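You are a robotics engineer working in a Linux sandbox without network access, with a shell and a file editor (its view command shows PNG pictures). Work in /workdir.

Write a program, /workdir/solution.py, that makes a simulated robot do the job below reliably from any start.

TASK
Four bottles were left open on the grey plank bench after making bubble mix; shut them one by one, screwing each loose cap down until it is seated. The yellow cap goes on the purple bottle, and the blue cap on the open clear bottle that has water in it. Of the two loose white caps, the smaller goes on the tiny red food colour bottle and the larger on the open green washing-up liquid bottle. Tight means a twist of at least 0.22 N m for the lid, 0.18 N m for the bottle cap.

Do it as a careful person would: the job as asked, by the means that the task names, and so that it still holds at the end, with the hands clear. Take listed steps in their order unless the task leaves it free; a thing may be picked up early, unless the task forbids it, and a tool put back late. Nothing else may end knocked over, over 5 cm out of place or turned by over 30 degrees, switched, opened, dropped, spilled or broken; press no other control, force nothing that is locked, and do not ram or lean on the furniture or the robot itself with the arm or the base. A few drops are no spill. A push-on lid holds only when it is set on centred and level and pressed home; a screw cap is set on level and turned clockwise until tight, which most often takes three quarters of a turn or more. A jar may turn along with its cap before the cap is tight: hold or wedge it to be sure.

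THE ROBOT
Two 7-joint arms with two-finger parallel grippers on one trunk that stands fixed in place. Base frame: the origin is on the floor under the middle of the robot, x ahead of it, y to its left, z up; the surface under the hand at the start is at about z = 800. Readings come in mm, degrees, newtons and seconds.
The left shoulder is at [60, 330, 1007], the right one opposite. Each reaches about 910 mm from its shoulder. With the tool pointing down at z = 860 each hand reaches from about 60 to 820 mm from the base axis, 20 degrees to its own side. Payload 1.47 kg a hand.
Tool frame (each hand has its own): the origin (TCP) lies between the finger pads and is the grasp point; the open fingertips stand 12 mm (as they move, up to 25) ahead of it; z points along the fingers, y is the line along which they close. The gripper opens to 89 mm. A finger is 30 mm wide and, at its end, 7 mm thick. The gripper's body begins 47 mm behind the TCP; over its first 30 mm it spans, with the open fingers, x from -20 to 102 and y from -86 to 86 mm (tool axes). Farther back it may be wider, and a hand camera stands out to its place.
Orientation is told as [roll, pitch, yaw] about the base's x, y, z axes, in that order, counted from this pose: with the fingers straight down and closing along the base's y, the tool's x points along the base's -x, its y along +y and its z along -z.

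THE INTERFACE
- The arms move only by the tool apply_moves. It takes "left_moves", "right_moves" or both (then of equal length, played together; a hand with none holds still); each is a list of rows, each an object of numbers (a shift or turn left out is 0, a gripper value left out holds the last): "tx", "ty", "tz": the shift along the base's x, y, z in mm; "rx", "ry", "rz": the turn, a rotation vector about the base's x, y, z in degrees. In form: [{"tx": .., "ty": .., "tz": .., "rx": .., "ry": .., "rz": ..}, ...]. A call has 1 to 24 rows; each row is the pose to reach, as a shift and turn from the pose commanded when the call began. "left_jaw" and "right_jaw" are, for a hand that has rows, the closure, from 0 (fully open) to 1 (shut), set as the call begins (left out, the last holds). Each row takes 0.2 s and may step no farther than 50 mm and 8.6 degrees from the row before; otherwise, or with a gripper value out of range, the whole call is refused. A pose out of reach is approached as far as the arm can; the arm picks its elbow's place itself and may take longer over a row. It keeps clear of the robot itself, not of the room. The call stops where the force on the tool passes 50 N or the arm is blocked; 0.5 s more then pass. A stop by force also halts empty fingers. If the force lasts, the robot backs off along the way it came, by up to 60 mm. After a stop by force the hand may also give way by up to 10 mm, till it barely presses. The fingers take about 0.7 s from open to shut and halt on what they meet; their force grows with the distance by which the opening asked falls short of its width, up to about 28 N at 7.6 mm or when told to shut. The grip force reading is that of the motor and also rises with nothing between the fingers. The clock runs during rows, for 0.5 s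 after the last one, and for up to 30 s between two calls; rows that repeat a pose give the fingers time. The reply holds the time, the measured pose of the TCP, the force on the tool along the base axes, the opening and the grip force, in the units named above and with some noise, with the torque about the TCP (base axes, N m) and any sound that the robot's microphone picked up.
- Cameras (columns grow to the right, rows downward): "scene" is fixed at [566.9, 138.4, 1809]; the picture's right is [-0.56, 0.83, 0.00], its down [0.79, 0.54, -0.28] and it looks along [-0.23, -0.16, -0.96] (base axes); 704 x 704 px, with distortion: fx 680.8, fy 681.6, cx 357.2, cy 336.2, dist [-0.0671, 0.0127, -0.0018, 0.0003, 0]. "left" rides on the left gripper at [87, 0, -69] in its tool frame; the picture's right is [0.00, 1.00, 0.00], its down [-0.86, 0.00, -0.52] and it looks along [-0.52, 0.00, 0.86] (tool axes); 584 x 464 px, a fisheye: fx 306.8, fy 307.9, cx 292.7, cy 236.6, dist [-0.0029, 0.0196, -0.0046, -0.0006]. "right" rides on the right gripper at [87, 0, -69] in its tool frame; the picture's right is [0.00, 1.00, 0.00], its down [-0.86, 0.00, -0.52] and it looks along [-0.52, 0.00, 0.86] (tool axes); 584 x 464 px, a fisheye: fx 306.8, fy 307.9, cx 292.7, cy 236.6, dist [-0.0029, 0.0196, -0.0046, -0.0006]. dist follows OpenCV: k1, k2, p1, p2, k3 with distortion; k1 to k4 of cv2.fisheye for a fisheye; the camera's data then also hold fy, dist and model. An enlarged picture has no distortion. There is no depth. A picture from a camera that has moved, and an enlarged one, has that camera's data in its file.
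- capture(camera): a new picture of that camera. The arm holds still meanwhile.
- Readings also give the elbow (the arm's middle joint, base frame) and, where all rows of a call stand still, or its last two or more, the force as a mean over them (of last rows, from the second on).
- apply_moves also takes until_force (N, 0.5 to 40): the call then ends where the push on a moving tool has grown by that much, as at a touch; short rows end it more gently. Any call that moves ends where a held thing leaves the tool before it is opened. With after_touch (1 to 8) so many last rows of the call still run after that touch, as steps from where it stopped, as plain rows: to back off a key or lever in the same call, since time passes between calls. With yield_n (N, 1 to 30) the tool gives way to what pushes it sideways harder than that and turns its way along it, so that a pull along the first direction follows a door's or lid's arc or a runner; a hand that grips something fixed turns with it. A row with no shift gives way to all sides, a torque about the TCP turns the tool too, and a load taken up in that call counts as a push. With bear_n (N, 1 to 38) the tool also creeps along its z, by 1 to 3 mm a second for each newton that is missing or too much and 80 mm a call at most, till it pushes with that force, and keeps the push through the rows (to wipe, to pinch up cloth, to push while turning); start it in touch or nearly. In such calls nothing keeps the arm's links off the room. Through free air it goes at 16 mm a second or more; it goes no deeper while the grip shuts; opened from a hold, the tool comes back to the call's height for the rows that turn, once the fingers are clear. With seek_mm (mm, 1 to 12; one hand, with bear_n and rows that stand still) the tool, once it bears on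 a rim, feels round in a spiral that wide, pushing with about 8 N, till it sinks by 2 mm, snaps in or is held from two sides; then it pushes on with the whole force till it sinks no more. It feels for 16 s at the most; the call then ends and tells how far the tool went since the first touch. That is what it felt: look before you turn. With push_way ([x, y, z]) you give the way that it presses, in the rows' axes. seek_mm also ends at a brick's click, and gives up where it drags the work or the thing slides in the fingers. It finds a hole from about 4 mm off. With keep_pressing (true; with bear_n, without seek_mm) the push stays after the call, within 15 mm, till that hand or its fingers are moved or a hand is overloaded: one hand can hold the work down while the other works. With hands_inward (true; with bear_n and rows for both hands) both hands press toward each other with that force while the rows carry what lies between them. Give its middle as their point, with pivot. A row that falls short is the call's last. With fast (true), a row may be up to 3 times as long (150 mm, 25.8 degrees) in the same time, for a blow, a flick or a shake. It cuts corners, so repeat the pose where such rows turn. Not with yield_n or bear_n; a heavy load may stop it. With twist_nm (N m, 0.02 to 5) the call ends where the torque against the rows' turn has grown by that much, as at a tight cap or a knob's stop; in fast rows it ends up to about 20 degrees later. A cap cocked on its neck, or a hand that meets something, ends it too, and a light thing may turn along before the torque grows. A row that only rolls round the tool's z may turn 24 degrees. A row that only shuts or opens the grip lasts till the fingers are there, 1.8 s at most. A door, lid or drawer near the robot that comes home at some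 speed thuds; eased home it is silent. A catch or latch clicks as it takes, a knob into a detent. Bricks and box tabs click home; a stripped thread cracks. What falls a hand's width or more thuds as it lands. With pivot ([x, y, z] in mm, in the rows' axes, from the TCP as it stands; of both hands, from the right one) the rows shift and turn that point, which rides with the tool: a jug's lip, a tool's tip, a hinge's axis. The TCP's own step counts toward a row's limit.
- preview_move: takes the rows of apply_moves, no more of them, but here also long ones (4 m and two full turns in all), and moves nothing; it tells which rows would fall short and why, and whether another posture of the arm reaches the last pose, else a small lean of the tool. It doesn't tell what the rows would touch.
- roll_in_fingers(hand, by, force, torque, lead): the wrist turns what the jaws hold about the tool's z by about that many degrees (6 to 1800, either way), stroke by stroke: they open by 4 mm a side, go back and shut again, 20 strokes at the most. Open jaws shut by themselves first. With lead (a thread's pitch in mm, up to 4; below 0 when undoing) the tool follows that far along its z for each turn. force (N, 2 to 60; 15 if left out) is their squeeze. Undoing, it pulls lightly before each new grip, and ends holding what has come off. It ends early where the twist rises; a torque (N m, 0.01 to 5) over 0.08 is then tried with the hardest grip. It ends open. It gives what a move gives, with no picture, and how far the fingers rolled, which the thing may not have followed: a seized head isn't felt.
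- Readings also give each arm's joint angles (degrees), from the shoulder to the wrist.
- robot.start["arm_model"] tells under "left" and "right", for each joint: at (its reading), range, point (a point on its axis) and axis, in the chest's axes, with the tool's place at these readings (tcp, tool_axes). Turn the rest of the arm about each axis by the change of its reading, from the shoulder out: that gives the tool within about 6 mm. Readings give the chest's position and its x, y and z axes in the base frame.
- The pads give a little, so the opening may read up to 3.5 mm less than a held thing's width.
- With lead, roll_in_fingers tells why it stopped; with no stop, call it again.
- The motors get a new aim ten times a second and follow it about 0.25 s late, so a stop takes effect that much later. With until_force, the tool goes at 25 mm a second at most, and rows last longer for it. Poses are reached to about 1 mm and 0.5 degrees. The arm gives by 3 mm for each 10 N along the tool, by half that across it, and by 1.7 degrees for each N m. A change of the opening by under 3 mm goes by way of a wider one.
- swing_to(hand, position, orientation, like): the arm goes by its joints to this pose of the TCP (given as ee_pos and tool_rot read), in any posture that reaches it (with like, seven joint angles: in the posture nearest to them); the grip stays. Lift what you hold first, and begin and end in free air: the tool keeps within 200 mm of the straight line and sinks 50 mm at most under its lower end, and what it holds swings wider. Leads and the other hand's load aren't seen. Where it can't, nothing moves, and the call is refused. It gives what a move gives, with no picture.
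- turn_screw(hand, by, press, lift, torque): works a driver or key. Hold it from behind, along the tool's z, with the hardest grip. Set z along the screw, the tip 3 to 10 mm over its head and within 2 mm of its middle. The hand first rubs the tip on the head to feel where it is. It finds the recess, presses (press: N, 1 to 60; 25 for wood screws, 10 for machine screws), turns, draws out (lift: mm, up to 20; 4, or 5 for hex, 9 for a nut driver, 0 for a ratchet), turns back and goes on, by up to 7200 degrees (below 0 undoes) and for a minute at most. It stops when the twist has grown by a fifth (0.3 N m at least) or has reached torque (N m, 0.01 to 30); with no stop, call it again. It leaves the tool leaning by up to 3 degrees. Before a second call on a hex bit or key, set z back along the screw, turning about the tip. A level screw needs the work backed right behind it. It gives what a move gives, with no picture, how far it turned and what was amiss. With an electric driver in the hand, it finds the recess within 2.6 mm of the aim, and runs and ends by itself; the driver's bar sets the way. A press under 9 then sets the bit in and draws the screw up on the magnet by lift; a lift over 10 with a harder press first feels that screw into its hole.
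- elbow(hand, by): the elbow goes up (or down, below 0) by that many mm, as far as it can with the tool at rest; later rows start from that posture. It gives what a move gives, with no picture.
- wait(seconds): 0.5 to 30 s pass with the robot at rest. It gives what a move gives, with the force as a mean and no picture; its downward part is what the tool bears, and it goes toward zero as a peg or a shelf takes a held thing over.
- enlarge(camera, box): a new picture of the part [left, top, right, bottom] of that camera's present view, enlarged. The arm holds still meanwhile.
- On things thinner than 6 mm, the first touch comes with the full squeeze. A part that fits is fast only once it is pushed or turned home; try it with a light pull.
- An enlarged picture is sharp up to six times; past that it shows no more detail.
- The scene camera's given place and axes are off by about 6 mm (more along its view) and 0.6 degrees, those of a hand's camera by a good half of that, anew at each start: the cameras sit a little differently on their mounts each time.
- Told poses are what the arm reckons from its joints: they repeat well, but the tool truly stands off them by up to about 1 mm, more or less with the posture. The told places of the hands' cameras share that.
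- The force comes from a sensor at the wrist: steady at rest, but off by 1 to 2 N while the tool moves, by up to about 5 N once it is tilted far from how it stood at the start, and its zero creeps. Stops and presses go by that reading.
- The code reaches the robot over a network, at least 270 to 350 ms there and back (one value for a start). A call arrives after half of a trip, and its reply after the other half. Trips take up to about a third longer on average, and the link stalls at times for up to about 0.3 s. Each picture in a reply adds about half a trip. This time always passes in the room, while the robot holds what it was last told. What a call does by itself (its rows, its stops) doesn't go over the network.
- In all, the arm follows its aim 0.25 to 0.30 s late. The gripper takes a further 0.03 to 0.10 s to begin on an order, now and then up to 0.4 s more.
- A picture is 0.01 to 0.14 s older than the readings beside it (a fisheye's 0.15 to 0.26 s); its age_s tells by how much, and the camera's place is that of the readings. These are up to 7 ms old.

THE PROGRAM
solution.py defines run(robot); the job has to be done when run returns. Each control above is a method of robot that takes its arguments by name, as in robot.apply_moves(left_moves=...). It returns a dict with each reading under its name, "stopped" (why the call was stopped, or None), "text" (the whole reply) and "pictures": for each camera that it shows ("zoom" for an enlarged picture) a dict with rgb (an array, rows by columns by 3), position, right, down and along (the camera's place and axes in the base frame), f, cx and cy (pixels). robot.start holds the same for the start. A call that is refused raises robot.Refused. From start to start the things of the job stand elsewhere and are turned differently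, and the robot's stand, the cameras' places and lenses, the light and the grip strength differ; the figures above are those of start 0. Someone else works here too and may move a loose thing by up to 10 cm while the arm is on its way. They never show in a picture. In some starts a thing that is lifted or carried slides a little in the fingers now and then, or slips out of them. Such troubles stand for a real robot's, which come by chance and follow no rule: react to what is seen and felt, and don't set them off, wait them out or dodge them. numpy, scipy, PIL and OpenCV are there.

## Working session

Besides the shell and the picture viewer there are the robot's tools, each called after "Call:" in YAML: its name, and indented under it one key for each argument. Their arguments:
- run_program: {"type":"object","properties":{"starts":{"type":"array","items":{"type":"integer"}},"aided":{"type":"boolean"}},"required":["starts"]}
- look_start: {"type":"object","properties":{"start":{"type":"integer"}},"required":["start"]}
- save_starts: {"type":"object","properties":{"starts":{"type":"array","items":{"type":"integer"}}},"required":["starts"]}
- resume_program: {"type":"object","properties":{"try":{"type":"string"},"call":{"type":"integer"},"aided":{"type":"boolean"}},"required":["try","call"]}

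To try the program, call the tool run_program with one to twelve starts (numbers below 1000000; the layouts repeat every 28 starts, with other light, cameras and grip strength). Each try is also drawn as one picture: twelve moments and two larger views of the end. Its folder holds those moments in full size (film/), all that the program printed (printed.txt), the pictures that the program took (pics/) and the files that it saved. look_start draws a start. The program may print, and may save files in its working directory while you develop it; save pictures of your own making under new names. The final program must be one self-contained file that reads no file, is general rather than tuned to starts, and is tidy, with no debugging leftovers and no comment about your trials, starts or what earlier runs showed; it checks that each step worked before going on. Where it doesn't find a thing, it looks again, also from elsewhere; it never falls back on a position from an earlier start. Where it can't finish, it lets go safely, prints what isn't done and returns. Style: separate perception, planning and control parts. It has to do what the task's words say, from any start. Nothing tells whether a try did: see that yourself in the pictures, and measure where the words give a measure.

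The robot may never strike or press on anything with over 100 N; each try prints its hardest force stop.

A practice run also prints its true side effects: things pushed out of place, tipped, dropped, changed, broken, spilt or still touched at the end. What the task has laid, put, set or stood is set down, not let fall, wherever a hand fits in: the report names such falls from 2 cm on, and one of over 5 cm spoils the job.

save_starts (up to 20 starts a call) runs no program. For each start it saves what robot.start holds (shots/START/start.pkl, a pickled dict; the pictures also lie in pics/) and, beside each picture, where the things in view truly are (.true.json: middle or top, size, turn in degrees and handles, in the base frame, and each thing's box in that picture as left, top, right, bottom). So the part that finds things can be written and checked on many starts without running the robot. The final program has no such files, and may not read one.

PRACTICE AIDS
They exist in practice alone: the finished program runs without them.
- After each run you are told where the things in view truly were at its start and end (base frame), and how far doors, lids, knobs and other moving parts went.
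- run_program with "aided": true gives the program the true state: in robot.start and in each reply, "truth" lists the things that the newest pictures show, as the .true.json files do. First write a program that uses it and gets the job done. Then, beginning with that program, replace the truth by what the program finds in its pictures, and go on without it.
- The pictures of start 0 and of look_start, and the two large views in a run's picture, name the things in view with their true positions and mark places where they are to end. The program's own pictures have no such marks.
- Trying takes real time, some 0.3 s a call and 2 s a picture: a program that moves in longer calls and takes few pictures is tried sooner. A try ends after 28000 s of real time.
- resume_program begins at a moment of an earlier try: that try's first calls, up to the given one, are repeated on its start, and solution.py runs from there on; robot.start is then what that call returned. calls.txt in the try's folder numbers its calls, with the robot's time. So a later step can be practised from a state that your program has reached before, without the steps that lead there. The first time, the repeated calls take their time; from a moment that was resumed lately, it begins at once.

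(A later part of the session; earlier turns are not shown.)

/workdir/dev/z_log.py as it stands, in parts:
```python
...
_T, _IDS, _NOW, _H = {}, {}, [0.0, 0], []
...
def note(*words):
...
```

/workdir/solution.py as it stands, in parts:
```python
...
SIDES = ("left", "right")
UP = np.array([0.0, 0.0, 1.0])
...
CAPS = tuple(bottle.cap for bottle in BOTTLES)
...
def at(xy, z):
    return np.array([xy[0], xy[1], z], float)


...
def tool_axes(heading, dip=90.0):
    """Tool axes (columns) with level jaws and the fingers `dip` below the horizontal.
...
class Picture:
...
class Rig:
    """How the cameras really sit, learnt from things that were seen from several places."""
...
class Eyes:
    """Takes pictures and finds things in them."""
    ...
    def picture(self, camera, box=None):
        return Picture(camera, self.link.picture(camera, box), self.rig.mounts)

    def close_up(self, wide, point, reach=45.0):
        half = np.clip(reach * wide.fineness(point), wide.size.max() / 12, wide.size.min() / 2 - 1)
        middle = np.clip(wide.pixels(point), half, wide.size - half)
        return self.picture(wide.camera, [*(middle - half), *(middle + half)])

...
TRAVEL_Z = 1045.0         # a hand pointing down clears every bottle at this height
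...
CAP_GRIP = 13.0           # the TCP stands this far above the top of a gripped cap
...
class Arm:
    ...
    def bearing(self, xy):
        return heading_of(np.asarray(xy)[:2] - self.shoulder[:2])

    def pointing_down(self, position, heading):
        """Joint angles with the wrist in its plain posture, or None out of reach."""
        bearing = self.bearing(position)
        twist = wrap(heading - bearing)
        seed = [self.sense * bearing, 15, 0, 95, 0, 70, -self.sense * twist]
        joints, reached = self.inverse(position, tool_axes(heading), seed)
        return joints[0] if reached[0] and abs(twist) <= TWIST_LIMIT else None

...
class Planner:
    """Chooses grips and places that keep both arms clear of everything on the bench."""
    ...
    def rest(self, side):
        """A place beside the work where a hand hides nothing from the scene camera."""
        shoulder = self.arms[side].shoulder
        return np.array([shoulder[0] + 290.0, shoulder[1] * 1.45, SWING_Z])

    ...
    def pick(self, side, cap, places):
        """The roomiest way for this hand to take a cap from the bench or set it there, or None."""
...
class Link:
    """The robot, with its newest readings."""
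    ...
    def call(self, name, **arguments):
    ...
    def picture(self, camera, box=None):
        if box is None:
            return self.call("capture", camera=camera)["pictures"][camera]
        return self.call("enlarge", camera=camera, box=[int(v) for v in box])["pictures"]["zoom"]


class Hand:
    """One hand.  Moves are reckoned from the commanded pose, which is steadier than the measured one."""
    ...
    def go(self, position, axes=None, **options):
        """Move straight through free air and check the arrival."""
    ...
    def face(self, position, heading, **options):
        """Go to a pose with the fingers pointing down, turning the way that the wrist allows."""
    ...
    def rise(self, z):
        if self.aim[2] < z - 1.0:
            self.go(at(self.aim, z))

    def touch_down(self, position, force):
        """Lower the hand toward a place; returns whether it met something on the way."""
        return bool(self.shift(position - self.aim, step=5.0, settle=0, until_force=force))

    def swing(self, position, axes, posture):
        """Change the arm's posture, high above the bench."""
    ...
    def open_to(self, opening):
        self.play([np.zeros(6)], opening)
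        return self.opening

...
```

```bash
cd /workdir && cut -c1-190 runs/018_start1/printed.txt | grep -v "search .* None" | sed -n '12,110p'
```

```text
[33 48s] sight yellow cap (([439.3, -91.3]), 0.86) [439.7 -90.8] <yel [440. -90. 808.] y-90.0 t0>
[35 53s] picked [439.7 -91.2 829.2] 35.5 <yel [440. -90. 808.] y-90.0 t0>
[36 55s] lifted [ 439.2 -91.2 1044.6] 35.5 <yel [ 440.  -90. 1024.] y-90.0 t0>
[43 65s] sight purple bottle (([ 586.8, -241. ]), 0.71) [ 588.6 -241.9] <pur [ 588. -241.  866.] y66.0 t0>
[47 72s] holding 53.2 17.2 [-0.5 0.1 0.8] <pur [ 588. -241.  866.] y66.0 t0>
[51 76s] sight purple bottle (([ 586.9, -241.7]), 0.71) [ 586.8 -241. ] <pur [ 588. -241.  866.] y66.0 t0>
[55 81s] sight purple bottle (([ 588. , -241.3]), 0.72) [ 586.8 -241. ] <pur [ 588. -241.  866.] y66.0 t0>
[55 81s] neck [([ 587.4, -241.5]), ([ 587.5, -241.5])]
[57 81s] held 0.47 [-1.1 -0.9 0. ] [ 587. -240.8 1015.2] 35.2 <yel [ 587. -240.  996.] y-50.0 t0>
[59 86s] contact [-0.5 0.1] [-0.2 0.1 27.1] [ 0.4 -0.4 0.8] <yel [ 588. -239.  941.] y-50.0 t0> <pur [ 588. -241.  866.] y66.0 t0>
[60 88s] rim [ -1. -12.] [ 0.1 -0.6 3.7]
[63 92s] contact [0.4 0.5] [ 0.5 -0.6 17.6] [ 0.7 -0.7 1.1] <yel [ 588. -241.  932.] y-50.0 t0> <pur [ 588. -241.  867.] y66.0 t0>
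[64 98s] turn 170 0.04 False 16.0 [-1.3 0.9 3.5] 0.01 <yel [ 588. -242.  930.] y140.0 t0> <pur [ 588. -242.  867.] y66.0 t0>
[65 100s] turn 180 0.03 False 15.9 [-0.7 1.3 2.9] -0.01 <yel [ 588. -242.  930.] y129.0 t0> <pur [ 588. -242.  867.] y66.0 t0>
[69 107s] regrip 35.2 [ 0.7 -0.4 0.5] 0.0
[70 110s] turn 247 -0.15 True 14.0 [0.9 0. 0.1] 0.18 <yel [ 588. -241.  929.] y62.0 t0> <pur [ 588. -241.  867.] y67.0 t0>
[71 112s] turn 253 0.2 True 14.0 [ 0.3 -0.1 0.2] -0.17 <yel [ 588. -241.  929.] y57.0 t0> <pur [ 588. -241.  866.] y66.0 t0>
[72 113s] turn 256 0.24 True 14.0 [ 0.4 -0.4 0.3] -0.21 <yel [ 588. -241.  929.] y55.0 t0> <pur [ 588. -241.  866.] y66.0 t0>
[73 114s] turn 258 0.28 True 13.9 [ 0.5 -0.9 0.2] -0.22 <yel [ 588. -241.  929.] y52.0 t0> <pur [ 588. -241.  867.] y66.0 t0>
[74 116s] turn 260 0.3 True 13.9 [ 0.2 -0.5 0.3] -0.26 <yel [ 588. -241.  929.] y50.0 t0> <pur [ 588. -241.  867.] y66.0 t0>
[78 118s] sight purple bottle (([ 586.7, -241.6]), 0.72) [ 587.5 -241.5] <pur [ 588. -241.  866.] y66.0 t0>
[78 118s] seated [-0.7 -0.2 -0. ]
[86 134s] PLAN room green bottle left 18.0 [ 577.2 -10.7 481.5 -120.6]
[92 145s] sight green bottle (([576.2, -11. ]), 0.79) [577.2 -10.7] <gre [577. -11. 881.] y-81.0 t0>
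[96 152s] holding 54.8 16.4 [-1.1 -0.5 0.5] <gre [577. -10. 881.] y-81.0 t0>
[97 153s] carry [568.7 -13.3 853.5] 54.8 <gre [576. -11. 887.] y-81.0 t0>
[98 156s] carry [ 474.2 -122.7 855. ] 55.5 <gre [ 487. -119.  882.] y-76.0 t0>
[99 158s] off [-0.5 0.5 -6.5] 0.4
[100 159s] off [-0.6 0.5 -6.5] 0.4
[104 166s] off [ 1.6 -0.7 6.7] 0.4
[105 168s] off [ 1.5 -0.8 6.7] 0.4
[109 175s] PLAN clear bottle left -72.0 [672.5 -26.9 632.7 -66.1] [114.7 -65.3]
[114 182s] sight blue cap (([ 438.7, -230.6]), 0.77) [ 440. -231.1] <blu [ 440. -230.  807.] y-90.0 t0>
[116 186s] picked [ 438.7 -231.1 827.4] 30.5 <blu [ 440. -230.  807.] y-90.0 t0>
[117 188s] lifted [ 439.1 -230.8 1045.1] 30.5 <blu [ 440. -230. 1025.] y-90.0 t0>
[123 195s] sight clear bottle (([671.3, -26.7]), 0.54) [672.5 -26.9] <cle [672. -27. 892.] y94.0 t0>
[127 202s] holding 58.8 12.3 [-0.4 0.1 2.8] <cle [672. -28. 892.] y94.0 t0>
[128 204s] carry [668.6 -18.7 852.1] 58.8 <cle [672. -27. 895.] y94.0 t0>
[129 205s] carry [630.2 -57.9 854.6] 58.5 <cle [633. -65. 894.] y96.0 t1>
[130 207s] off [-0.9 0.3 -4.9] 0.4
[131 208s] off [-0.9 0.3 -4.9] 0.4
[132 210s] off [-0.9 0.3 -4.6] 0.4
[135 215s] off [ 1.7 -1.1 10. ] 0.6
[136 216s] off [ 1.6 -1. 10. ] 0.6
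[142 227s] HEARD thud
[143 228s] HEARD thud
[143 228s] STOPPED apply_moves stopped in row 1 (right hand): the held thing left the tool; the commanded pose is now the measured one
Setback: the right hand was stopped: stopped in row 1 (right hand): the held thing left the tool; the commanded pose is now the measured one.
[143 228s] state <cle [634. -67. 892.] y96.0 t0> <blu [ 512. -478. 1025.] y-115.0 t0>
[144 228s] PLAN clear bottle left -78.0 [633.6 -66.3] [114.7 -65.3]
[151 237s] sight clear bottle (([633.4, -66.8]), 0.55) [633.6 -66.3] <cle [634. -67. 892.] y96.0 t0>
[155 244s] holding 59.2 12.8 [0.1 0. 0.7] <cle [634. -68. 892.] y96.0 t0>
[159 249s] sight clear bottle (([632.6, -68. ]), 0.61) [633.4 -66.8] <cle [634. -68. 892.] y95.0 t0>
[163 254s] sight clear bottle (([633.9, -69.4]), 0.65) [633.4 -66.8] <cle [634. -68. 892.] y95.0 t0>
[163 254s] neck [([632.7, -68.1]), ([633.9, -69.3])]
[165 254s] held 0.0 [ 8.2 -4.4 -0. ] [ 633.2 -66.8 1065.8] 0.0 <blu [ 512. -478. 1025.] y-115.0 t0>
[167 259s] contact [ 0.2 -0.3] [ 0.4 -0.5 24.6] [ 0.6 -0.2 1.1] <blu [ 512. -478. 1025.] y-115.0 t0> <cle [634. -68. 892.] y95.0 t0>
[168 260s] rim [-6. 4.] [ 0.3 -0.5 3.4]
[171 264s] contact [0. 0.2] [-0.1 0.4 24.6] [ 0.1 -0.3 0.9] <blu [ 512. -478. 1025.] y-115.0 t0> <cle [634. -68. 892.] y95.0 t0>
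[172 266s] rim [3. 5.] [-0.5 -0.6 3.6]
[175 269s] contact [-0.4 -0.7] [-0.2 -0.1 24.5] [ 0.1 -0.3 0.6] <blu [ 512. -478. 1025.] y-115.0 t0> <cle [634. -68. 892.] y95.0 t0>
[176 271s] rim [1. 1.] [-0.1 -0.7 2.8]
[179 274s] contact [-0.1 -0.1] [-0.1 0.2 24.6] [ 0.1 -0.1 0.4] <blu [ 512. -478. 1025.] y-115.0 t0> <cle [634. -68. 892.] y95.0 t0>
[180 276s] rim [0. 3.] [-0.2 -0.4 2.7]
[183 280s] contact [-0.1 -0.1] [ 0.1 -0.1 24.7] [0.3 0. 0.6] <blu [ 512. -478. 1025.] y-115.0 t0> <cle [634. -68. 892.] y95.0 t0>
[184 281s] rim [-5. 1.] [-0.1 -0.2 3.1]
[187 285s] contact [0.4 0. ] [ 0.1 -0.4 24.8] [0.5 0. 0.8] <blu [ 512. -478. 1025.] y-115.0 t0> <cle [634. -68. 892.] y95.0 t0>
[188 286s] rim [-2. -3.] [ 0.1 -0.3 3.1]
[191 290s] contact [-0.3 -0.4] [-0.4 -0.2 24.7] [ 0.3 -0.1 0.9] <blu [ 512. -478. 1025.] y-115.0 t0> <cle [634. -68. 892.] y95.0 t0>
[192 291s] rim [ 1. -4.] [-0.1 -0.3 3.3]
[195 295s] contact [ 0.2 -0.1] [ 0.1 0.3 24.7] [ 0. -0.1 1.4] <blu [ 512. -478. 1025.] y-115.0 t0> <cle [634. -68. 892.] y95.0 t0>
[196 296s] rim [-0. 0.] [ 0.1 -0.4 3.3]
[199 300s] contact [0.3 0. ] [ 0.3 0.3 24.7] [ 0.2 -0.2 0.9] <blu [ 512. -478. 1025.] y-115.0 t0> <cle [634. -68. 892.] y95.0 t0>
[200 301s] rim [-7. -2.] [ 0.4 -0.3 3.5]
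[203 305s] contact [-0.8 -0.5] [-0.8 -0.5 24.7] [-0.3 -0.2 1.5] <blu [ 512. -478. 1025.] y-115.0 t0> <cle [634. -68. 892.] y95.0 t0>
[204 306s] rim [5. 0.] [-0.2 -0.4 3.3]
Setback: the blue cap does not go over the neck.
[214 324s] state <cle [634. -68. 892.] y95.0 t0> <blu [ 512. -478. 1025.] y-115.0 t0>
Setback: the blue cap is not found.
[240 373s] state <cle [634. -68. 892.] y95.0 t0> <blu [ 512. -478. 1025.] y-115.0 t0>
[266 422s] PLAN red bottle right 30.0 [486.5 114.9] [ 73.2 -16.8]
[272 429s] sight small white cap None [439.4 59.6] <whi [440.  60. 808.] y-90.0 t0>
Setback: the left camera does not show the small white cap where it was.
[274 436s] state <red [487. 115. 836.] y9.0 t0> <whi [440.  60. 808.] y-90.0 t0>
[277 436s] search scene small white cap (([439.5, 59.5]), 0.93) <whi [440.  60. 808.] y-90.0 t0>
[301 488s] PLAN red bottle right 30.0 [486.5 114.9] [ 73.2 -16.8]
[307 496s] sight small white cap None [439.5 59.5] <whi [440.  60. 808.] y-90.0 t0>
Setback: the left camera does not show the small white cap where it was.
[309 503s] state <red [487. 115. 836.] y9.0 t0> <whi [440.  60. 808.] y-90.0 t0>
[312 503s] search scene small white cap (([439.5, 59.5]), 0.93) <whi [440.  60. 808.] y-90.0 t0>
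[336 552s] PLAN red bottle right 30.0 [486.5 114.9] [ 73.2 -16.8]
[342 560s] sight small white cap None [439.5 59.5] <whi [440.  60. 808.] y-90.0 t0>
Setback: the left camera does not show the small white cap where it was.
[344 567s] state <red [487. 115. 836.] y9.0 t0> <whi [440.  60. 808.] y-90.0 t0>
tight: ['purple bottle']
```

```bash
cd /workdir && cut -c1-170 runs/018_start3/printed.txt | grep -v "search .* None" | grep -v " turn \| regrip\| sight .*((\| neck\| lifted" | sed -n '10,100p'
```

```text
[25 43s] {'scene': ([ 0.2, 0. , -6.1, 0. , 0.1, 0.6]), 'left': ([-1.8, 2.5, 6.8, -0. , -0.4, 0.2]), 'right': ([ 1.5, 2.8, -2.3, 0.2, -0.2, -0. ])}
[26 43s] PLAN purple bottle left -18.0 [ 592.7 -275.3] [ 95.9 -84.1]
[34 58s] picked [489.9 -40.9 828.6] 35.7 <yel [490. -40. 808.] y-90.0 t0>
[45 77s] holding 53.7 17.0 [-0.3 -1.4 0.7] <pur [ 594. -276.  866.] y-19.0 t0>
[55 88s] held 0.75 [ 0.3 -0.6 -0. ] [ 593.8 -275.2 1014.5] 35.7 <yel [ 594. -274.  994.] y-48.0 t0>
[57 94s] contact [-0.4 0.2] [ 0.3 -0.2 19.2] [-0.7 -0.8 0.1] <yel [ 594. -276.  932.] y-48.0 t0> <pur [ 594. -275.  867.] y-19.0 t0>
[72 123s] seated [0.1 0.7 0. ]
[80 140s] PLAN clear bottle left -18.0 [603.7 -40.4] [118. -62.]
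[87 152s] picked [ 489.7 -181.1 827.1] 30.3 <blu [ 490. -181.  807.] y-90.0 t0>
[98 171s] holding 59.1 11.6 [-0.9 -1.  1.1] <cle [604. -41. 892.] y32.0 t0>
[108 181s] held 0.64 [ 1.8 -1. -0. ] [ 603.6 -40.3 1066.3] 30.3 <blu [ 603.  -39. 1046.] y9.0 t0>
[110 187s] contact [0.2 0.4] [ 0.6 0.3 27. ] [ 0. -0.4 0.5] <blu [606. -41. 991.] y9.0 t0> <cle [605. -41. 892.] y32.0 t0>
[111 188s] rim [-9. -3.] [-0.2 -0.4 2.8]
[114 192s] contact [-0.7 0.1] [-0.7 -0. 26.4] [ 0.4 -0.3 -0.5] <blu [604. -42. 990.] y9.0 t0> <cle [604. -41. 892.] y32.0 t0>
[115 194s] rim [ 3. -1.] [ 0. -0.3 -0.6]
[118 198s] contact [-0.1 -0.4] [-0.2 -0.6 27. ] [-0.2 -0.1 0.4] <blu [605. -43. 991.] y9.0 t0> <cle [605. -41. 892.] y32.0 t0>
[119 199s] rim [2. 5.] [-1.4 -0.9 3. ]
[122 203s] contact [0.8 0.2] [ 0.7 0.3 27.1] [ 0.1 -0.4 0.1] <blu [607. -41. 991.] y9.0 t0> <cle [604. -41. 892.] y32.0 t0>
[123 204s] rim [2. 1.] [-0.6 -0.3 2.7]
[126 208s] contact [-0.2 -0.1] [-0.3 -0.3 26.8] [ 0. -0.3 0.2] <blu [606. -41. 991.] y12.0 t1> <cle [605. -41. 892.] y32.0 t0>
[127 210s] rim [-10.  0.] [-0.1 -0.4 2.8]
[130 213s] contact [-0.1 0.4] [-0.2 0.5 26.4] [-0.5 -0.7 -0.3] <blu [605. -40. 991.] y12.0 t1> <cle [605. -41. 892.] y32.0 t0>
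[131 215s] rim [-0. -4.] [-0.3 -0.6 0.3]
[134 219s] contact [-0. -0.3] [ 0.3 -0.4 26.7] [ 0.1 -0.2 0.8] <blu [606. -42. 991.] y12.0 t1> <cle [605. -41. 892.] y32.0 t0>
[135 220s] rim [-4. 1.] [-0.1 -0.1 3.2]
[138 225s] contact [0. 0.4] [ 0.2 0.2 17.7] [-0.2 -0.8 0.4] <blu [605. -41. 982.] y12.0 t0> <cle [605. -41. 892.] y32.0 t0>
[158 264s] seated [ 0.8 -0.6 0. ]
[166 282s] PLAN red bottle left 6.0 [782.2 217.7 544.  92.1] [ 51.1 -38.9]
[174 296s] picked [489.5 108.9 828.8] 23.7 <whi [490. 109. 808.] y-90.0 t0>
[186 317s] holding 29.7 27.8 [ 0. -0.8 0.7] <red [782. 218. 837.] y152.0 t0>
[187 318s] carry [768.9 218.3 846.1] 29.7 <red [782. 219. 843.] y152.0 t0>
[188 323s] carry [530.4 91.1 846.1] 29.7 <red [544.  92. 842.] y152.0 t0>
[191 327s] holding 29.7 28.1 [-0.4 -0.8 0.8] <red [544.  92. 837.] y152.0 t0>
[200 336s] held 0.47 [-0.4 -0.4 0. ] [544.5 92.3 955.5] 23.1 <whi [545.  93. 935.] y-82.0 t0>
[202 342s] contact [-0.4 -0.6] [ 0.4 0.9 28.8] [ 0.1 -0.4 0.3] <whi [545.  92. 881.] y-82.0 t0> <red [544.  91. 836.] y152.0 t0>
[203 344s] rim [ 0. -1.] [-0.5 -0.2 3.2]
[206 348s] contact [-0. -0.5] [-0.1 -0.5 28.7] [-0.1 -0.3 0.6] <whi [545.  89. 881.] y-82.0 t0> <red [544.  91. 836.] y152.0 t0>
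[207 349s] rim [-1. -3.] [-0.5 -0.3 3.2]
[210 353s] contact [-0.2 -0.4] [-0.3 -0.4 28.5] [-0.2 -0.2 0.7] <whi [544.  89. 881.] y-82.0 t0> <red [544.  91. 836.] y152.0 t0>
[211 354s] rim [-1. -5.] [-0.6 0.  3.4]
[214 358s] contact [ 0.5 -0.3] [ 0.7 -0.1 28.5] [-0.2 -0.3 0.9] <whi [545.  88. 881.] y-82.0 t0> <red [544.  91. 836.] y152.0 t0>
[215 360s] rim [ 3. -1.] [-0.8 -0.2 3.2]
[218 364s] contact [-0.3 0.3] [-0.3 0.1 28.7] [-0.3 -0.3 0.8] <whi [545.  87. 881.] y-82.0 t0> <red [544.  91. 836.] y152.0 t0>
[219 365s] rim [-9. 1.] [-0.1 -0.6 3.4]
[222 369s] contact [ 0.4 -0.4] [ 0.3 -0.2 28.6] [-0.1 -0.1 1.3] <whi [544.  87. 881.] y-82.0 t0> <red [544.  91. 836.] y152.0 t0>
[223 371s] rim [1. 3.] [-0.5 -0.4 3.3]
[226 374s] contact [-0.3 0.8] [-0.  0.3 28.7] [ 0.2 -0.1 0.7] <whi [544.  89. 881.] y-82.0 t0> <red [544.  91. 836.] y152.0 t0>
[227 376s] rim [-8. -1.] [0. 0.1 2.9]
[230 380s] contact [0.1 0.3] [ 0.2 0.2 28.9] [-0.1 0.3 1.2] <whi [544.  89. 881.] y-82.0 t0> <red [544.  91. 836.] y152.0 t0>
[231 381s] rim [-2. 4.] [ 0.7 -0.2 3.2]
[234 385s] contact [ 0.3 -0.9] [ 0.3 0.2 28.6] [ 0.1 -0.1 1.3] <whi [543.  90. 881.] y-82.0 t0> <red [544.  91. 836.] y152.0 t0>
[235 387s] rim [ 7. -3.] [0.1 0.2 3.2]
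[238 391s] contact [-0.7 0. ] [-0.2 -0.2 28.8] [-0.1 0.4 1.2] <whi [544.  89. 881.] y-82.0 t0> <red [544.  91. 836.] y152.0 t0>
[239 392s] rim [0. 3.] [-0.1 -0.2 3.5]
[254 423s] put down [490.5 140.1 825.8] <whi [490. 140. 808.] y-23.0 t0>
[256 430s] state <red [544.  91. 836.] y152.0 t0> <whi [490. 140. 808.] y-23.0 t0>
[257 430s] PLAN red bottle right 24.0 [544.  92.1] [ 73.8 -26.2]
[265 442s] picked [489.4 140. 828.5] 23.7 <whi [489. 140. 808.] y-23.0 t0>
[276 461s] holding 29.7 27.8 [0.3 0.4 0.6] <red [545.  90. 837.] y152.0 t0>
[285 469s] held 0.46 [-0.7 -0.3 0. ] [542.3 90.3 955. ] 23.7 <whi [542.  90. 935.] y-65.0 t0>
[287 475s] contact [-0.1 -0.4] [-0.1 0.2 18.9] [0. 0.3 0.6] <whi [545.  91. 872.] y-65.0 t1> <red [545.  91. 837.] y153.0 t1>
[304 504s] seated [ 1.2 0.1 -0. ]
[312 522s] PLAN green bottle left -78.0 [771.  90.9 745. 213.1 476. 156. ] [139.4 -40.6]
[319 535s] picked [489.8 249.7 829.2] 31.2 <whi [490. 249. 808.] y-90.0 t0>
[324 546s] put down [490.3 139.7 826.1] <whi [490. 139. 808.] y28.0 t0>
[327 551s] PLAN green bottle left -78.0 [771.  90.9 745. 213.1 476. 156. ] [139.4 -40.6]
[335 565s] picked [489. 139.2 828.9] 31.2 <whi [489. 139. 808.] y28.0 t0>
[346 584s] holding 55.2 16.6 [ 0. -0.6 -0.5] <gre [771.  92. 881.] y137.0 t0>
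[347 585s] carry [769.6 99.9 853.7] 55.2 <gre [771.  92. 887.] y137.0 t0>
[348 588s] carry [743.8 220.9 854.4] 55.2 <gre [745. 213. 888.] y137.0 t0>
[349 593s] carry [473.7 163.3 854.3] 54.9 <gre [475. 156. 887.] y141.0 t0>
[352 597s] holding 54.9 16.5 [-0.2 -1. -0.4] <gre [475. 156. 881.] y141.0 t0>
[362 608s] held 0.56 [ 0.7 -0.8 0. ] [ 476.2 155.6 1045.2] 31.2 <whi [ 476.  156. 1024.] y60.0 t0>
[364 615s] contact [-0.5 0.3] [ 0.1 0.3 19.4] [0.5 0. 0.8] <whi [475. 156. 962.] y60.0 t0> <gre [475. 156. 882.] y141.0 t0>
[381 644s] seated [-0.7 0.5 -0. ]
[384 652s] carry [471.5 162.1 853. ] 54.9 <gre [473. 155. 886.] y141.0 t0>
[385 657s] JUMP large white cap [472.0, 154.0, 963.0] [744.0, 213.0, 965.0] 0 hands [[742.7, 220.9, 854.3], [559.9, -478.5, 1045.0]]
[385 657s] carry [742.7 220.9 854.3] 54.9 <gre [744. 213. 887.] y141.0 t0>
[386 660s] JUMP large white cap [744.0, 213.0, 965.0] [770.0, 89.0, 964.0] 0 hands [[768.9, 97.5, 853.2], [559.9, -478.5, 1045.0]]
[386 660s] carry [768.9 97.5 853.2] 54.9 <gre [770.  90. 887.] y141.0 t0>
[394 673s] PLAN back red bottle left 6.0 [542.6 89.5 780.8 215.1]
[403 688s] holding 29.7 27.4 [ 0. -0.6 0.8] <red [546.  90. 837.] y153.0 t0>
[404 689s] carry [532.9 88.3 845.7] 29.7 <red [546.  89. 843.] y153.0 t0>
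[405 694s] carry [767.6 214.1 845.9] 29.1 <red [780. 214. 843.] y147.0 t0>
tight: ['clear bottle', 'red bottle', 'purple bottle', 'green bottle']
```

```bash
cd /workdir && cut -c1-170 runs/018_start6/printed.txt | grep -v "search .* None" | sed -n '10,62p'
```

```text
[25 44s] {'scene': ([-0.3, -0.9, 0.1, 0.2, 0. , -0.1]), 'left': ([ 2.2, -0.9, 0.5, -0.4, -0.1, 0.2]), 'right': ([-2. , 1.3, -2.7, -0. , -0.2, 0.1])}
[26 44s] PLAN purple bottle left -24.0 [ 674.7 -266.8] [ 95.9 -84.1]
[32 52s] sight yellow cap (([441.7, -91. ]), 0.84) [441.1 -90.1] <yel [440. -90. 808.] y-90.0 t0>
[34 56s] picked [441.6 -91.3 829. ] 35.1 <yel [441. -91. 808.] y-91.0 t1>
[35 58s] lifted [ 442.2 -91.4 1044.9] 35.1 <yel [ 441.  -92. 1024.] y-91.0 t1>
[42 67s] sight purple bottle (([ 672.1, -264.9]), 0.65) [ 674.7 -266.8] <pur [ 672. -266.  866.] y-75.0 t0>
[46 75s] holding 52.8 13.8 [-0.1 0.7 -0.5] <pur [ 672. -265.  866.] y-74.0 t0>
[50 78s] sight purple bottle (([ 673. , -266.2]), 0.68) [ 672.1 -264.9] <pur [ 672. -265.  866.] y-74.0 t0>
[54 84s] sight purple bottle (([ 673.3, -264.7]), 0.68) [ 672.1 -264.9] <pur [ 672. -265.  866.] y-74.0 t0>
[54 84s] neck [([ 673.2, -265.5]), ([ 673.1, -265.4])]
[56 84s] held 0.6 [-2.5 1.1 0. ] [ 671.6 -264.8 1014.8] 35.1 <yel [ 672. -265.  994.] y-34.0 t2>
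[58 90s] contact [-0.4 -0.1] [ 0.3 -0.4 24.8] [-0.1 -0.3 0.8] <yel [ 672. -264.  941.] y-34.0 t0> <pur [ 672. -265.  866.] y-74.0 t0>
[59 95s] turn 170 0.0 False 24.8 [0.1 0. 4.4] -0.12 <yel [ 672. -262.  941.] y156.0 t0> <pur [ 672. -265.  866.] y-74.0 t0>
[60 96s] turn 180 0.01 False 24.9 [0.9 0.1 3.7] -0.15 <yel [ 672. -262.  941.] y147.0 t0> <pur [ 672. -265.  867.] y-74.0 t0>
[63 102s] off [ 0.6 -0.5 3.2] 0.3
[65 105s] regrip 35.1 [-0.3 -0.1 0.2] 0.01
[66 112s] turn 350 -0.01 False 22.0 [-0.5 -0.6 2.1] -0.12 <yel [ 673. -269.  935.] y-15.0 t27> <pur [ 672. -265.  867.] y-74.0 t0>
[67 113s] turn 360 0.03 False 21.5 [-0.2 -0.1 2.7] -0.18 <yel [ 673. -269.  934.] y-25.0 t27> <pur [ 672. -265.  866.] y-74.0 t0>
[71 120s] regrip 36.4 [-0.2 0.  0.2] 0.0
[72 123s] turn 429 0.01 True 20.8 [-0.2 -0.2 1.4] -0.09 <yel [ 670. -267.  935.] y-88.0 t23> <pur [ 672. -265.  866.] y-74.0 t0>
[73 124s] turn 435 0.0 True 20.9 [-0.2 -0.1 1. ] -0.11 <yel [ 669. -267.  935.] y-94.0 t23> <pur [ 672. -265.  866.] y-74.0 t0>
[74 126s] turn 441 0.0 True 20.8 [ 0.2 -0.4 1.8] -0.13 <yel [ 669. -267.  935.] y-100.0 t23> <pur [ 672. -265.  866.] y-74.0 t0>
[75 127s] turn 447 -0.01 True 20.5 [ 0.3 -0.2 0.2] -0.11 <yel [ 669. -267.  935.] y-106.0 t23> <pur [ 672. -265.  867.] y-74.0 t0>
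[76 128s] turn 453 0.0 True 20.5 [-0.1 0.2 0. ] -0.12 <yel [ 669. -266.  935.] y-112.0 t23> <pur [ 672. -265.  866.] y-74.0 t0>
[77 130s] turn 459 0.01 True 20.9 [-0.3 -0.2 0.8] -0.15 <yel [ 669. -266.  935.] y-118.0 t23> <pur [ 672. -265.  867.] y-74.0 t0>
[78 131s] turn 465 0.0 True 20.7 [ 0. -0.6 2.1] -0.14 <yel [ 669. -265.  935.] y-125.0 t23> <pur [ 672. -265.  866.] y-74.0 t0>
[79 132s] turn 471 0.0 True 20.7 [ 0.2 -0.5 0.6] -0.12 <yel [ 669. -265.  935.] y-131.0 t23> <pur [ 672. -265.  867.] y-74.0 t0>
[80 134s] turn 477 0.0 True 20.6 [0. 0. 0.1] -0.14 <yel [ 669. -265.  935.] y-137.0 t23> <pur [ 672. -265.  867.] y-74.0 t0>
[81 135s] turn 483 0.0 True 20.8 [-0.1 -0.3 0. ] -0.11 <yel [ 669. -264.  935.] y-142.0 t23> <pur [ 672. -265.  866.] y-74.0 t0>
[82 136s] turn 489 0.01 True 20.9 [-0.4 0.3 2.2] -0.13 <yel [ 669. -264.  935.] y-148.0 t23> <pur [ 672. -265.  867.] y-74.0 t0>
[83 138s] turn 495 0.0 True 20.6 [0. 0.1 0.9] -0.14 <yel [ 669. -264.  935.] y-154.0 t23> <pur [ 672. -265.  866.] y-74.0 t0>
Setback: the yellow cap does not get tight.
[92 156s] state <pur [ 672. -265.  866.] y-74.0 t0> <yel [ 670. -264.  936.] y-155.0 t20>
[93 156s] PLAN purple bottle left -24.0 [ 672.2 -264.8] [ 96.1 -83.9]
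[100 166s] sight purple bottle None [ 672.2 -264.8] <pur [ 672. -265.  866.] y-74.0 t0>
Setback: the left camera does not show the purple bottle where it was.
[103 175s] state <pur [ 672. -265.  866.] y-74.0 t0> <yel [ 670. -264.  936.] y-155.0 t20>
[106 175s] search scene purple bottle (([ 674.5, -265.7]), 0.62) <pur [ 672. -265.  866.] y-74.0 t0>
[106 175s] PLAN purple bottle left -24.0 [ 674.5 -265.7] [ 96. -84.]
[113 188s] sight purple bottle None [ 674.5 -265.7] <pur [ 672. -265.  866.] y-74.0 t0>
Setback: the left camera does not show the purple bottle where it was.
[116 196s] state <pur [ 672. -265.  866.] y-74.0 t0> <yel [ 670. -264.  936.] y-155.0 t20>
[119 196s] search scene purple bottle (([ 674.5, -265.7]), 0.61) <pur [ 672. -265.  866.] y-74.0 t0>
[119 196s] PLAN clear bottle left -48.0 [636.3 -67.6] [114.5 -65.5]
[124 205s] sight blue cap (([ 440.2, -231. ]), 0.74) [ 441.3 -231. ] <blu [ 440. -230.  807.] y-90.0 t0>
[126 209s] picked [ 440. -231.1 827. ] 29.9 <blu [ 440. -230.  807.] y-90.0 t0>
[127 211s] lifted [ 440.3 -230.8 1045. ] 29.9 <blu [ 440. -230. 1025.] y-90.0 t0>
[134 220s] sight clear bottle (([636., -67.]), 0.52) [636.3 -67.6] <cle [634. -68. 892.] y93.0 t0>
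[138 228s] holding 59.3 12.3 [-0.4 1. -0.6] <cle [635. -68. 892.] y94.0 t0>
[142 233s] sight clear bottle (([636.2, -67.8]), 0.62) [636. -67.] <cle [635. -68. 892.] y94.0 t0>
[146 238s] sight clear bottle (([636. , -68.9]), 0.66) [636. -67.] <cle [635. -68. 892.] y94.0 t0>
[146 238s] neck [([636.2, -68.1]), ([636.1, -68.6])]
[148 238s] held 0.31 [-5.7 1.2 -0. ] [ 635.8 -67.5 1065.7] 29.6 <blu [ 636.  -67. 1053.] y13.0 t0>
```

```bash
cd /workdir && cut -c1-170 runs/018_start6/printed.txt | grep -v "search .* None" | sed -n '63,118p' | grep -v " sight.*((\| neck"; sed -n '125,145p' runs/018_start1/calls.txt | tr '\n' ';'; ls runs/018_start6/pics | head -5; ls runs/018_start6/pics | wc -l; cat dev/mp.py
```

```text
[150 244s] contact [-0.7 0.1] [ 0.2 0.4 17.5] [-0.2 0.  1. ] <blu [632. -63. 991.] y14.0 t1> <cle [635. -68. 892.] y94.0 t0>
[151 252s] turn 170 0.0 False 11.2 [ 0.4 -2.  0. ] -0.08 <blu [633. -64. 985.] y-157.0 t1> <cle [634. -67. 892.] y95.0 t1>
[152 254s] turn 180 0.0 False 11.0 [ 0.8 -1.5 0.5] -0.08 <blu [633. -64. 984.] y-167.0 t0> <cle [634. -66. 893.] y95.0 t2>
[156 260s] regrip 29.9 [-1. -1.  0.7] 0.0
[157 266s] turn 350 0.02 False 9.1 [-0.4 -0.4 0.3] -0.1 <blu [635. -68. 980.] y22.0 t0> <cle [635. -68. 892.] y95.0 t0>
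[158 267s] turn 360 0.02 False 9.1 [-0.2 -0.2 0.1] -0.1 <blu [635. -68. 980.] y13.0 t0> <cle [635. -68. 892.] y95.0 t0>
[162 274s] regrip 29.6 [-0.4 -0.4 0.6] 0.0
[163 282s] turn 521 -0.13 True 8.5 [0.1 0. 0.8] 0.07 <blu [635. -68. 979.] y-148.0 t0> <cle [635. -68. 892.] y96.0 t0>
[164 283s] turn 527 0.17 True 8.5 [ 0.1 -0.3 0.1] -0.23 <blu [635. -68. 979.] y-153.0 t0> <cle [635. -68. 892.] y95.0 t0>
[165 284s] turn 530 0.2 True 8.5 [ 0. -0.4 0. ] -0.26 <blu [635. -68. 979.] y-155.0 t0> <cle [635. -68. 892.] y95.0 t0>
[166 286s] turn 532 0.23 True 8.4 [-0.3 -0.5 0. ] -0.28 <blu [635. -68. 979.] y-157.0 t0> <cle [635. -68. 892.] y95.0 t0>
[167 287s] turn 534 0.16 True 8.5 [ 0.3 -0.2 0.1] -0.23 <blu [635. -68. 979.] y-159.0 t0> <cle [635. -68. 892.] y95.0 t0>
[168 288s] turn 536 0.28 True 8.5 [ 0. -0.7 0.1] -0.34 <blu [635. -68. 979.] y-161.0 t0> <cle [635. -68. 892.] y95.0 t0>
[172 291s] seated [ 0.9 -0.1 0. ]
[180 308s] PLAN red bottle right 18.0 [742.9 222.8 687.6 231.1] [ 61.1 -28.9]
[188 320s] picked [441.  61. 829.5] 23.1 <whi [440.  61. 808.] y-90.0 t0>
[189 322s] lifted [ 440.7  61.8 1045.2] 23.1 <whi [ 440.   61. 1024.] y-90.0 t0>
[200 341s] holding 29.6 27.5 [-0.1 -0.3 0. ] <red [740. 219. 837.] y71.0 t0>
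[201 342s] carry [726.6 214.5 845.3] 29.6 <red [740. 219. 842.] y71.0 t0>
[202 344s] carry [674.8 227.1 846.4] 29.6 <red [689. 232. 843.] y71.0 t0>
[205 348s] holding 29.6 27.8 [-0.1 -0.3 0.2] <red [689. 232. 836.] y71.0 t0>
[214 356s] held 0.32 [-0.6 -0.1 -0. ] [687.8 231.4 954.8] 23.1 <whi [687. 231. 934.] y6.0 t0>
[216 362s] contact [-0.1 -0.5] [-0.5 -0.2 19.5] [0.2 0. 0.7] <whi [689. 232. 872.] y6.0 t0> <red [689. 232. 837.] y70.0 t0>
[217 365s] turn 90 0.02 False 18.3 [-1.4 -1.2 3.4] 0.04 <whi [690. 232. 871.] y-84.0 t0> <red [689. 232. 837.] y70.0 t0>
[220 370s] regrip 23.7 [ 1. -0.5 0.4] 0.02
[221 375s] turn 180 0.01 False 15.5 [ 2.1 -1.7 0.1] 0.04 <whi [689. 233. 870.] y-174.0 t0> <red [689. 233. 837.] y70.0 t0>
[224 380s] regrip 23.1 [0.6 0. 0.2] 0.02
[225 383s] turn 248 -0.14 True 13.5 [ 0.6 -0.2 0.4] 0.19 <whi [689. 232. 869.] y118.0 t0> <red [689. 232. 837.] y70.0 t0>
[226 384s] turn 254 0.19 True 13.5 [ 0.1 -0.7 0. ] -0.15 <whi [689. 232. 869.] y113.0 t0> <red [689. 232. 837.] y70.0 t0>
[227 385s] turn 257 0.22 True 13.5 [ 0.1 -0.7 0.2] -0.18 <whi [689. 232. 869.] y110.0 t0> <red [689. 232. 837.] y69.0 t0>
[228 387s] turn 259 0.25 True 13.4 [ 0.2 -0.6 0. ] -0.21 <whi [689. 232. 869.] y108.0 t0> <red [689. 232. 837.] y69.0 t0>
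[229 388s] turn 261 0.28 True 13.4 [ 0. -0.4 0.1] -0.25 <whi [689. 232. 869.] y107.0 t0> <red [689. 232. 837.] y69.0 t0>
[230 389s] turn 263 0.3 True 13.4 [ 0.1 -0.3 0.1] -0.25 <whi [689. 232. 869.] y104.0 t0> <red [689. 232. 837.] y69.0 t0>
[234 392s] seated [-0.2 -0.2 -0. ]
[237 399s] carry [677.1 228.5 846.3] 29.6 <red [691. 233. 843.] y70.0 t0>
[238 401s] carry [729.9 218.3 845.5] 29.6 <red [744. 223. 842.] y70.0 t0>
[246 415s] PLAN green bottle left -66.0 [730.1 -8.2 699.6 60.3 585.4  9.4] [122.9 -57.1]
[251 422s] sight large white cap None [440.6 202. ] <whi [440. 200. 808.] y-90.0 t0>
Setback: the left camera does not show the large white cap where it was.
[253 427s] state <gre [727.  -9. 881.] y-30.0 t0> <whi [440. 200. 808.] y-90.0 t0>
[256 427s] search scene large white cap (([440.7, 202.2]), 0.91) <whi [440. 200. 808.] y-90.0 t0>
[256 427s] PLAN green bottle left -66.0 [730.1 -8.2 699.6 60.3 585.4  9.4] [122.9 -57.1]
[263 441s] picked [439.8 200.5 828.8] 31.2 <whi [440. 200. 808.] y-90.0 t0>
[264 443s] lifted [ 440.3 200.5 1045.6] 31.2 <whi [ 440.  200. 1025.] y-90.0 t0>
[268 450s] put down [441.4 183.3 825.3] <whi [441. 183. 808.] y-99.0 t0>
[271 454s] PLAN green bottle left -66.0 [730.1 -8.2 699.6 60.3 585.4  9.4] [122.9 -57.1]
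[279 469s] picked [442. 181.5 829.7] 30.7 <whi [442. 182. 808.] y-99.0 t0>
125 198.3 s capture;126 200.5 s apply_moves;127 202.5 s apply_moves;128 203.6 s apply_moves;129 205.3 s apply_moves;130 207.0 s apply_moves;131 208.2 s apply_moves;132 209.7 s apply_moves;133 211.2 s apply_moves;134 213.5 s apply_moves;135 215.1 s apply_moves;136 216.4 s apply_moves;137 217.7 s apply_moves;138 219.9 s apply_moves;139 223.0 s swing_to;140 224.2 s apply_moves;141 224.5 s capture;142 227.2 s apply_moves;143 228.2 s apply_moves;144 228.5 s capture;145 231.3 s apply_moves;000_left.json
000_left.png
000_right.json
000_right.png
000_scene.json
252
import pickle,sys,cv2,numpy as np
# usage: mp.py dir ncols size names...
d,nc,sz=sys.argv[1],int(sys.argv[2]),int(sys.argv[3])
ims=[]
for n in sys.argv[4:]:
    im=cv2.imread(f'{d}/{n}')[...,::-1] if n.endswith('.png') else pickle.load(open(f'{d}/{n}.pkl','rb'))['rgb']
    k=sz/max(im.shape[:2]); im=cv2.resize(np.ascontiguousarray(im),None,fx=k,fy=k,interpolation=cv2.INTER_AREA)
    o=np.zeros((sz,sz,3),np.uint8); o[:im.shape[0],:im.shape[1]]=im[:sz,:sz]; cv2.putText(o,n,(5,15),0,0.5,(255,255,0)); ims.append(o)
while len(ims)%nc: ims.append(ims[0]*0)
cv2.imwrite('/workdir/dev/o.png',np.vstack([np.hstack(ims[i:i+nc]) for i in range(0,len(ims),nc)])[...,::-1])
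```

View /workdir/runs/018_start0/film.png

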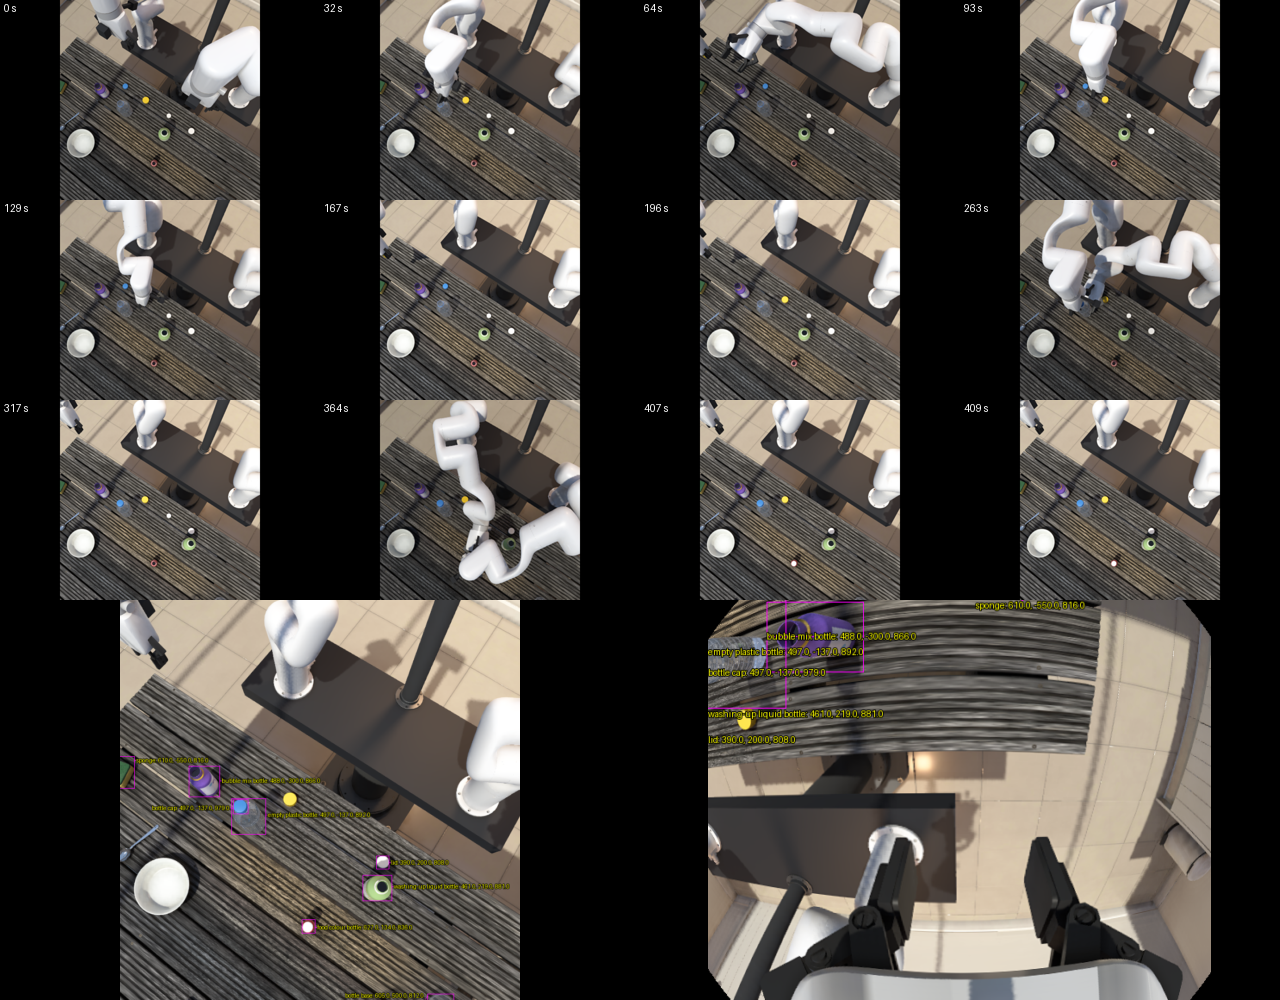

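```bash
cd /workdir && cat > dev/x3.py <<'EOF'
def run(robot):
    link=Link(robot); pl=Planner(robot.start); H={s:Hand(link,s,pl.arms[s]) for s in SIDES}
    for h in H.values():
        p=pl.rest(h.side); h.swing(p,tool_axes(0.),h.arm.pointing_down(p,0.))
    link.picture('scene'); P={k:np.array(v['centre'][:2]) for k,v in _T.items()}
    for cap in CAPS:
        if cap not in P: continue
        h=H['right' if P[cap][1]<0 else 'left']; pk=pl.pick(h.side,cap,P)
        if not pk: continue
        xy=P[cap]; h.face(at(xy,TRAVEL_Z),pk.heading,opening=pk.opening); link.picture(h.side); xy=np.array(_T[cap]['centre'][:2])
        h.go(at(xy,cap.top+CAP_GRIP)); h.open_to(0.); link.picture(h.side)
        last=[np.array([0,0,20.])]; t0=_NOW[0]
        def log(w):
            r=(np.array(_T[cap]['centre'])-h.position)@h.axes
            if np.linalg.norm(r-last[0])>1.8:
                note(cap.name,w,'after %.0fs'%(_NOW[0]-t0),r,'tilt',_T[cap].get('tilt'),'w',h.opening,h.position)
                if h.opening>10:
                    wide=Picture(h.side,link.picture(h.side),Rig().mounts); Eyes(link).close_up(wide,h.position-13*UP,35.)
            last[0]=r
        try:
            for z in (870,940,1045): h.go(at(xy,z)); log('lift')
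            for k in range(3):
                h.face(at(xy+[120,0],1045),pk.heading); log('out')
                h.face(at(xy+[120,0],1045),pk.heading-40*np.sign(pk.heading-h.arm.bearing(xy))); log('turn')
                link.call('wait',seconds=3); log('wait')
                h.face(at(xy,1045),pk.heading); log('back')
            h.go(at(xy,cap.top+CAP_GRIP+14)); log('down'); h.touch_down(at(xy,cap.top+5),3.); log('touch')
        except Setback as e: log('setback'); link.call('wait',seconds=2); link.picture('scene'); note(cap.name,'ends',cap,'hand',h.position)
        h.open_to(pk.opening); h.rise(TRAVEL_Z)
        if cap in (CAPS[1],CAPS[3]): h.face(pl.rest(h.side),0.)
EOF
cat src/[a-d]_*.py dev/x3.py dev/z_log.py > solution.py
```

```text
(no output)
```

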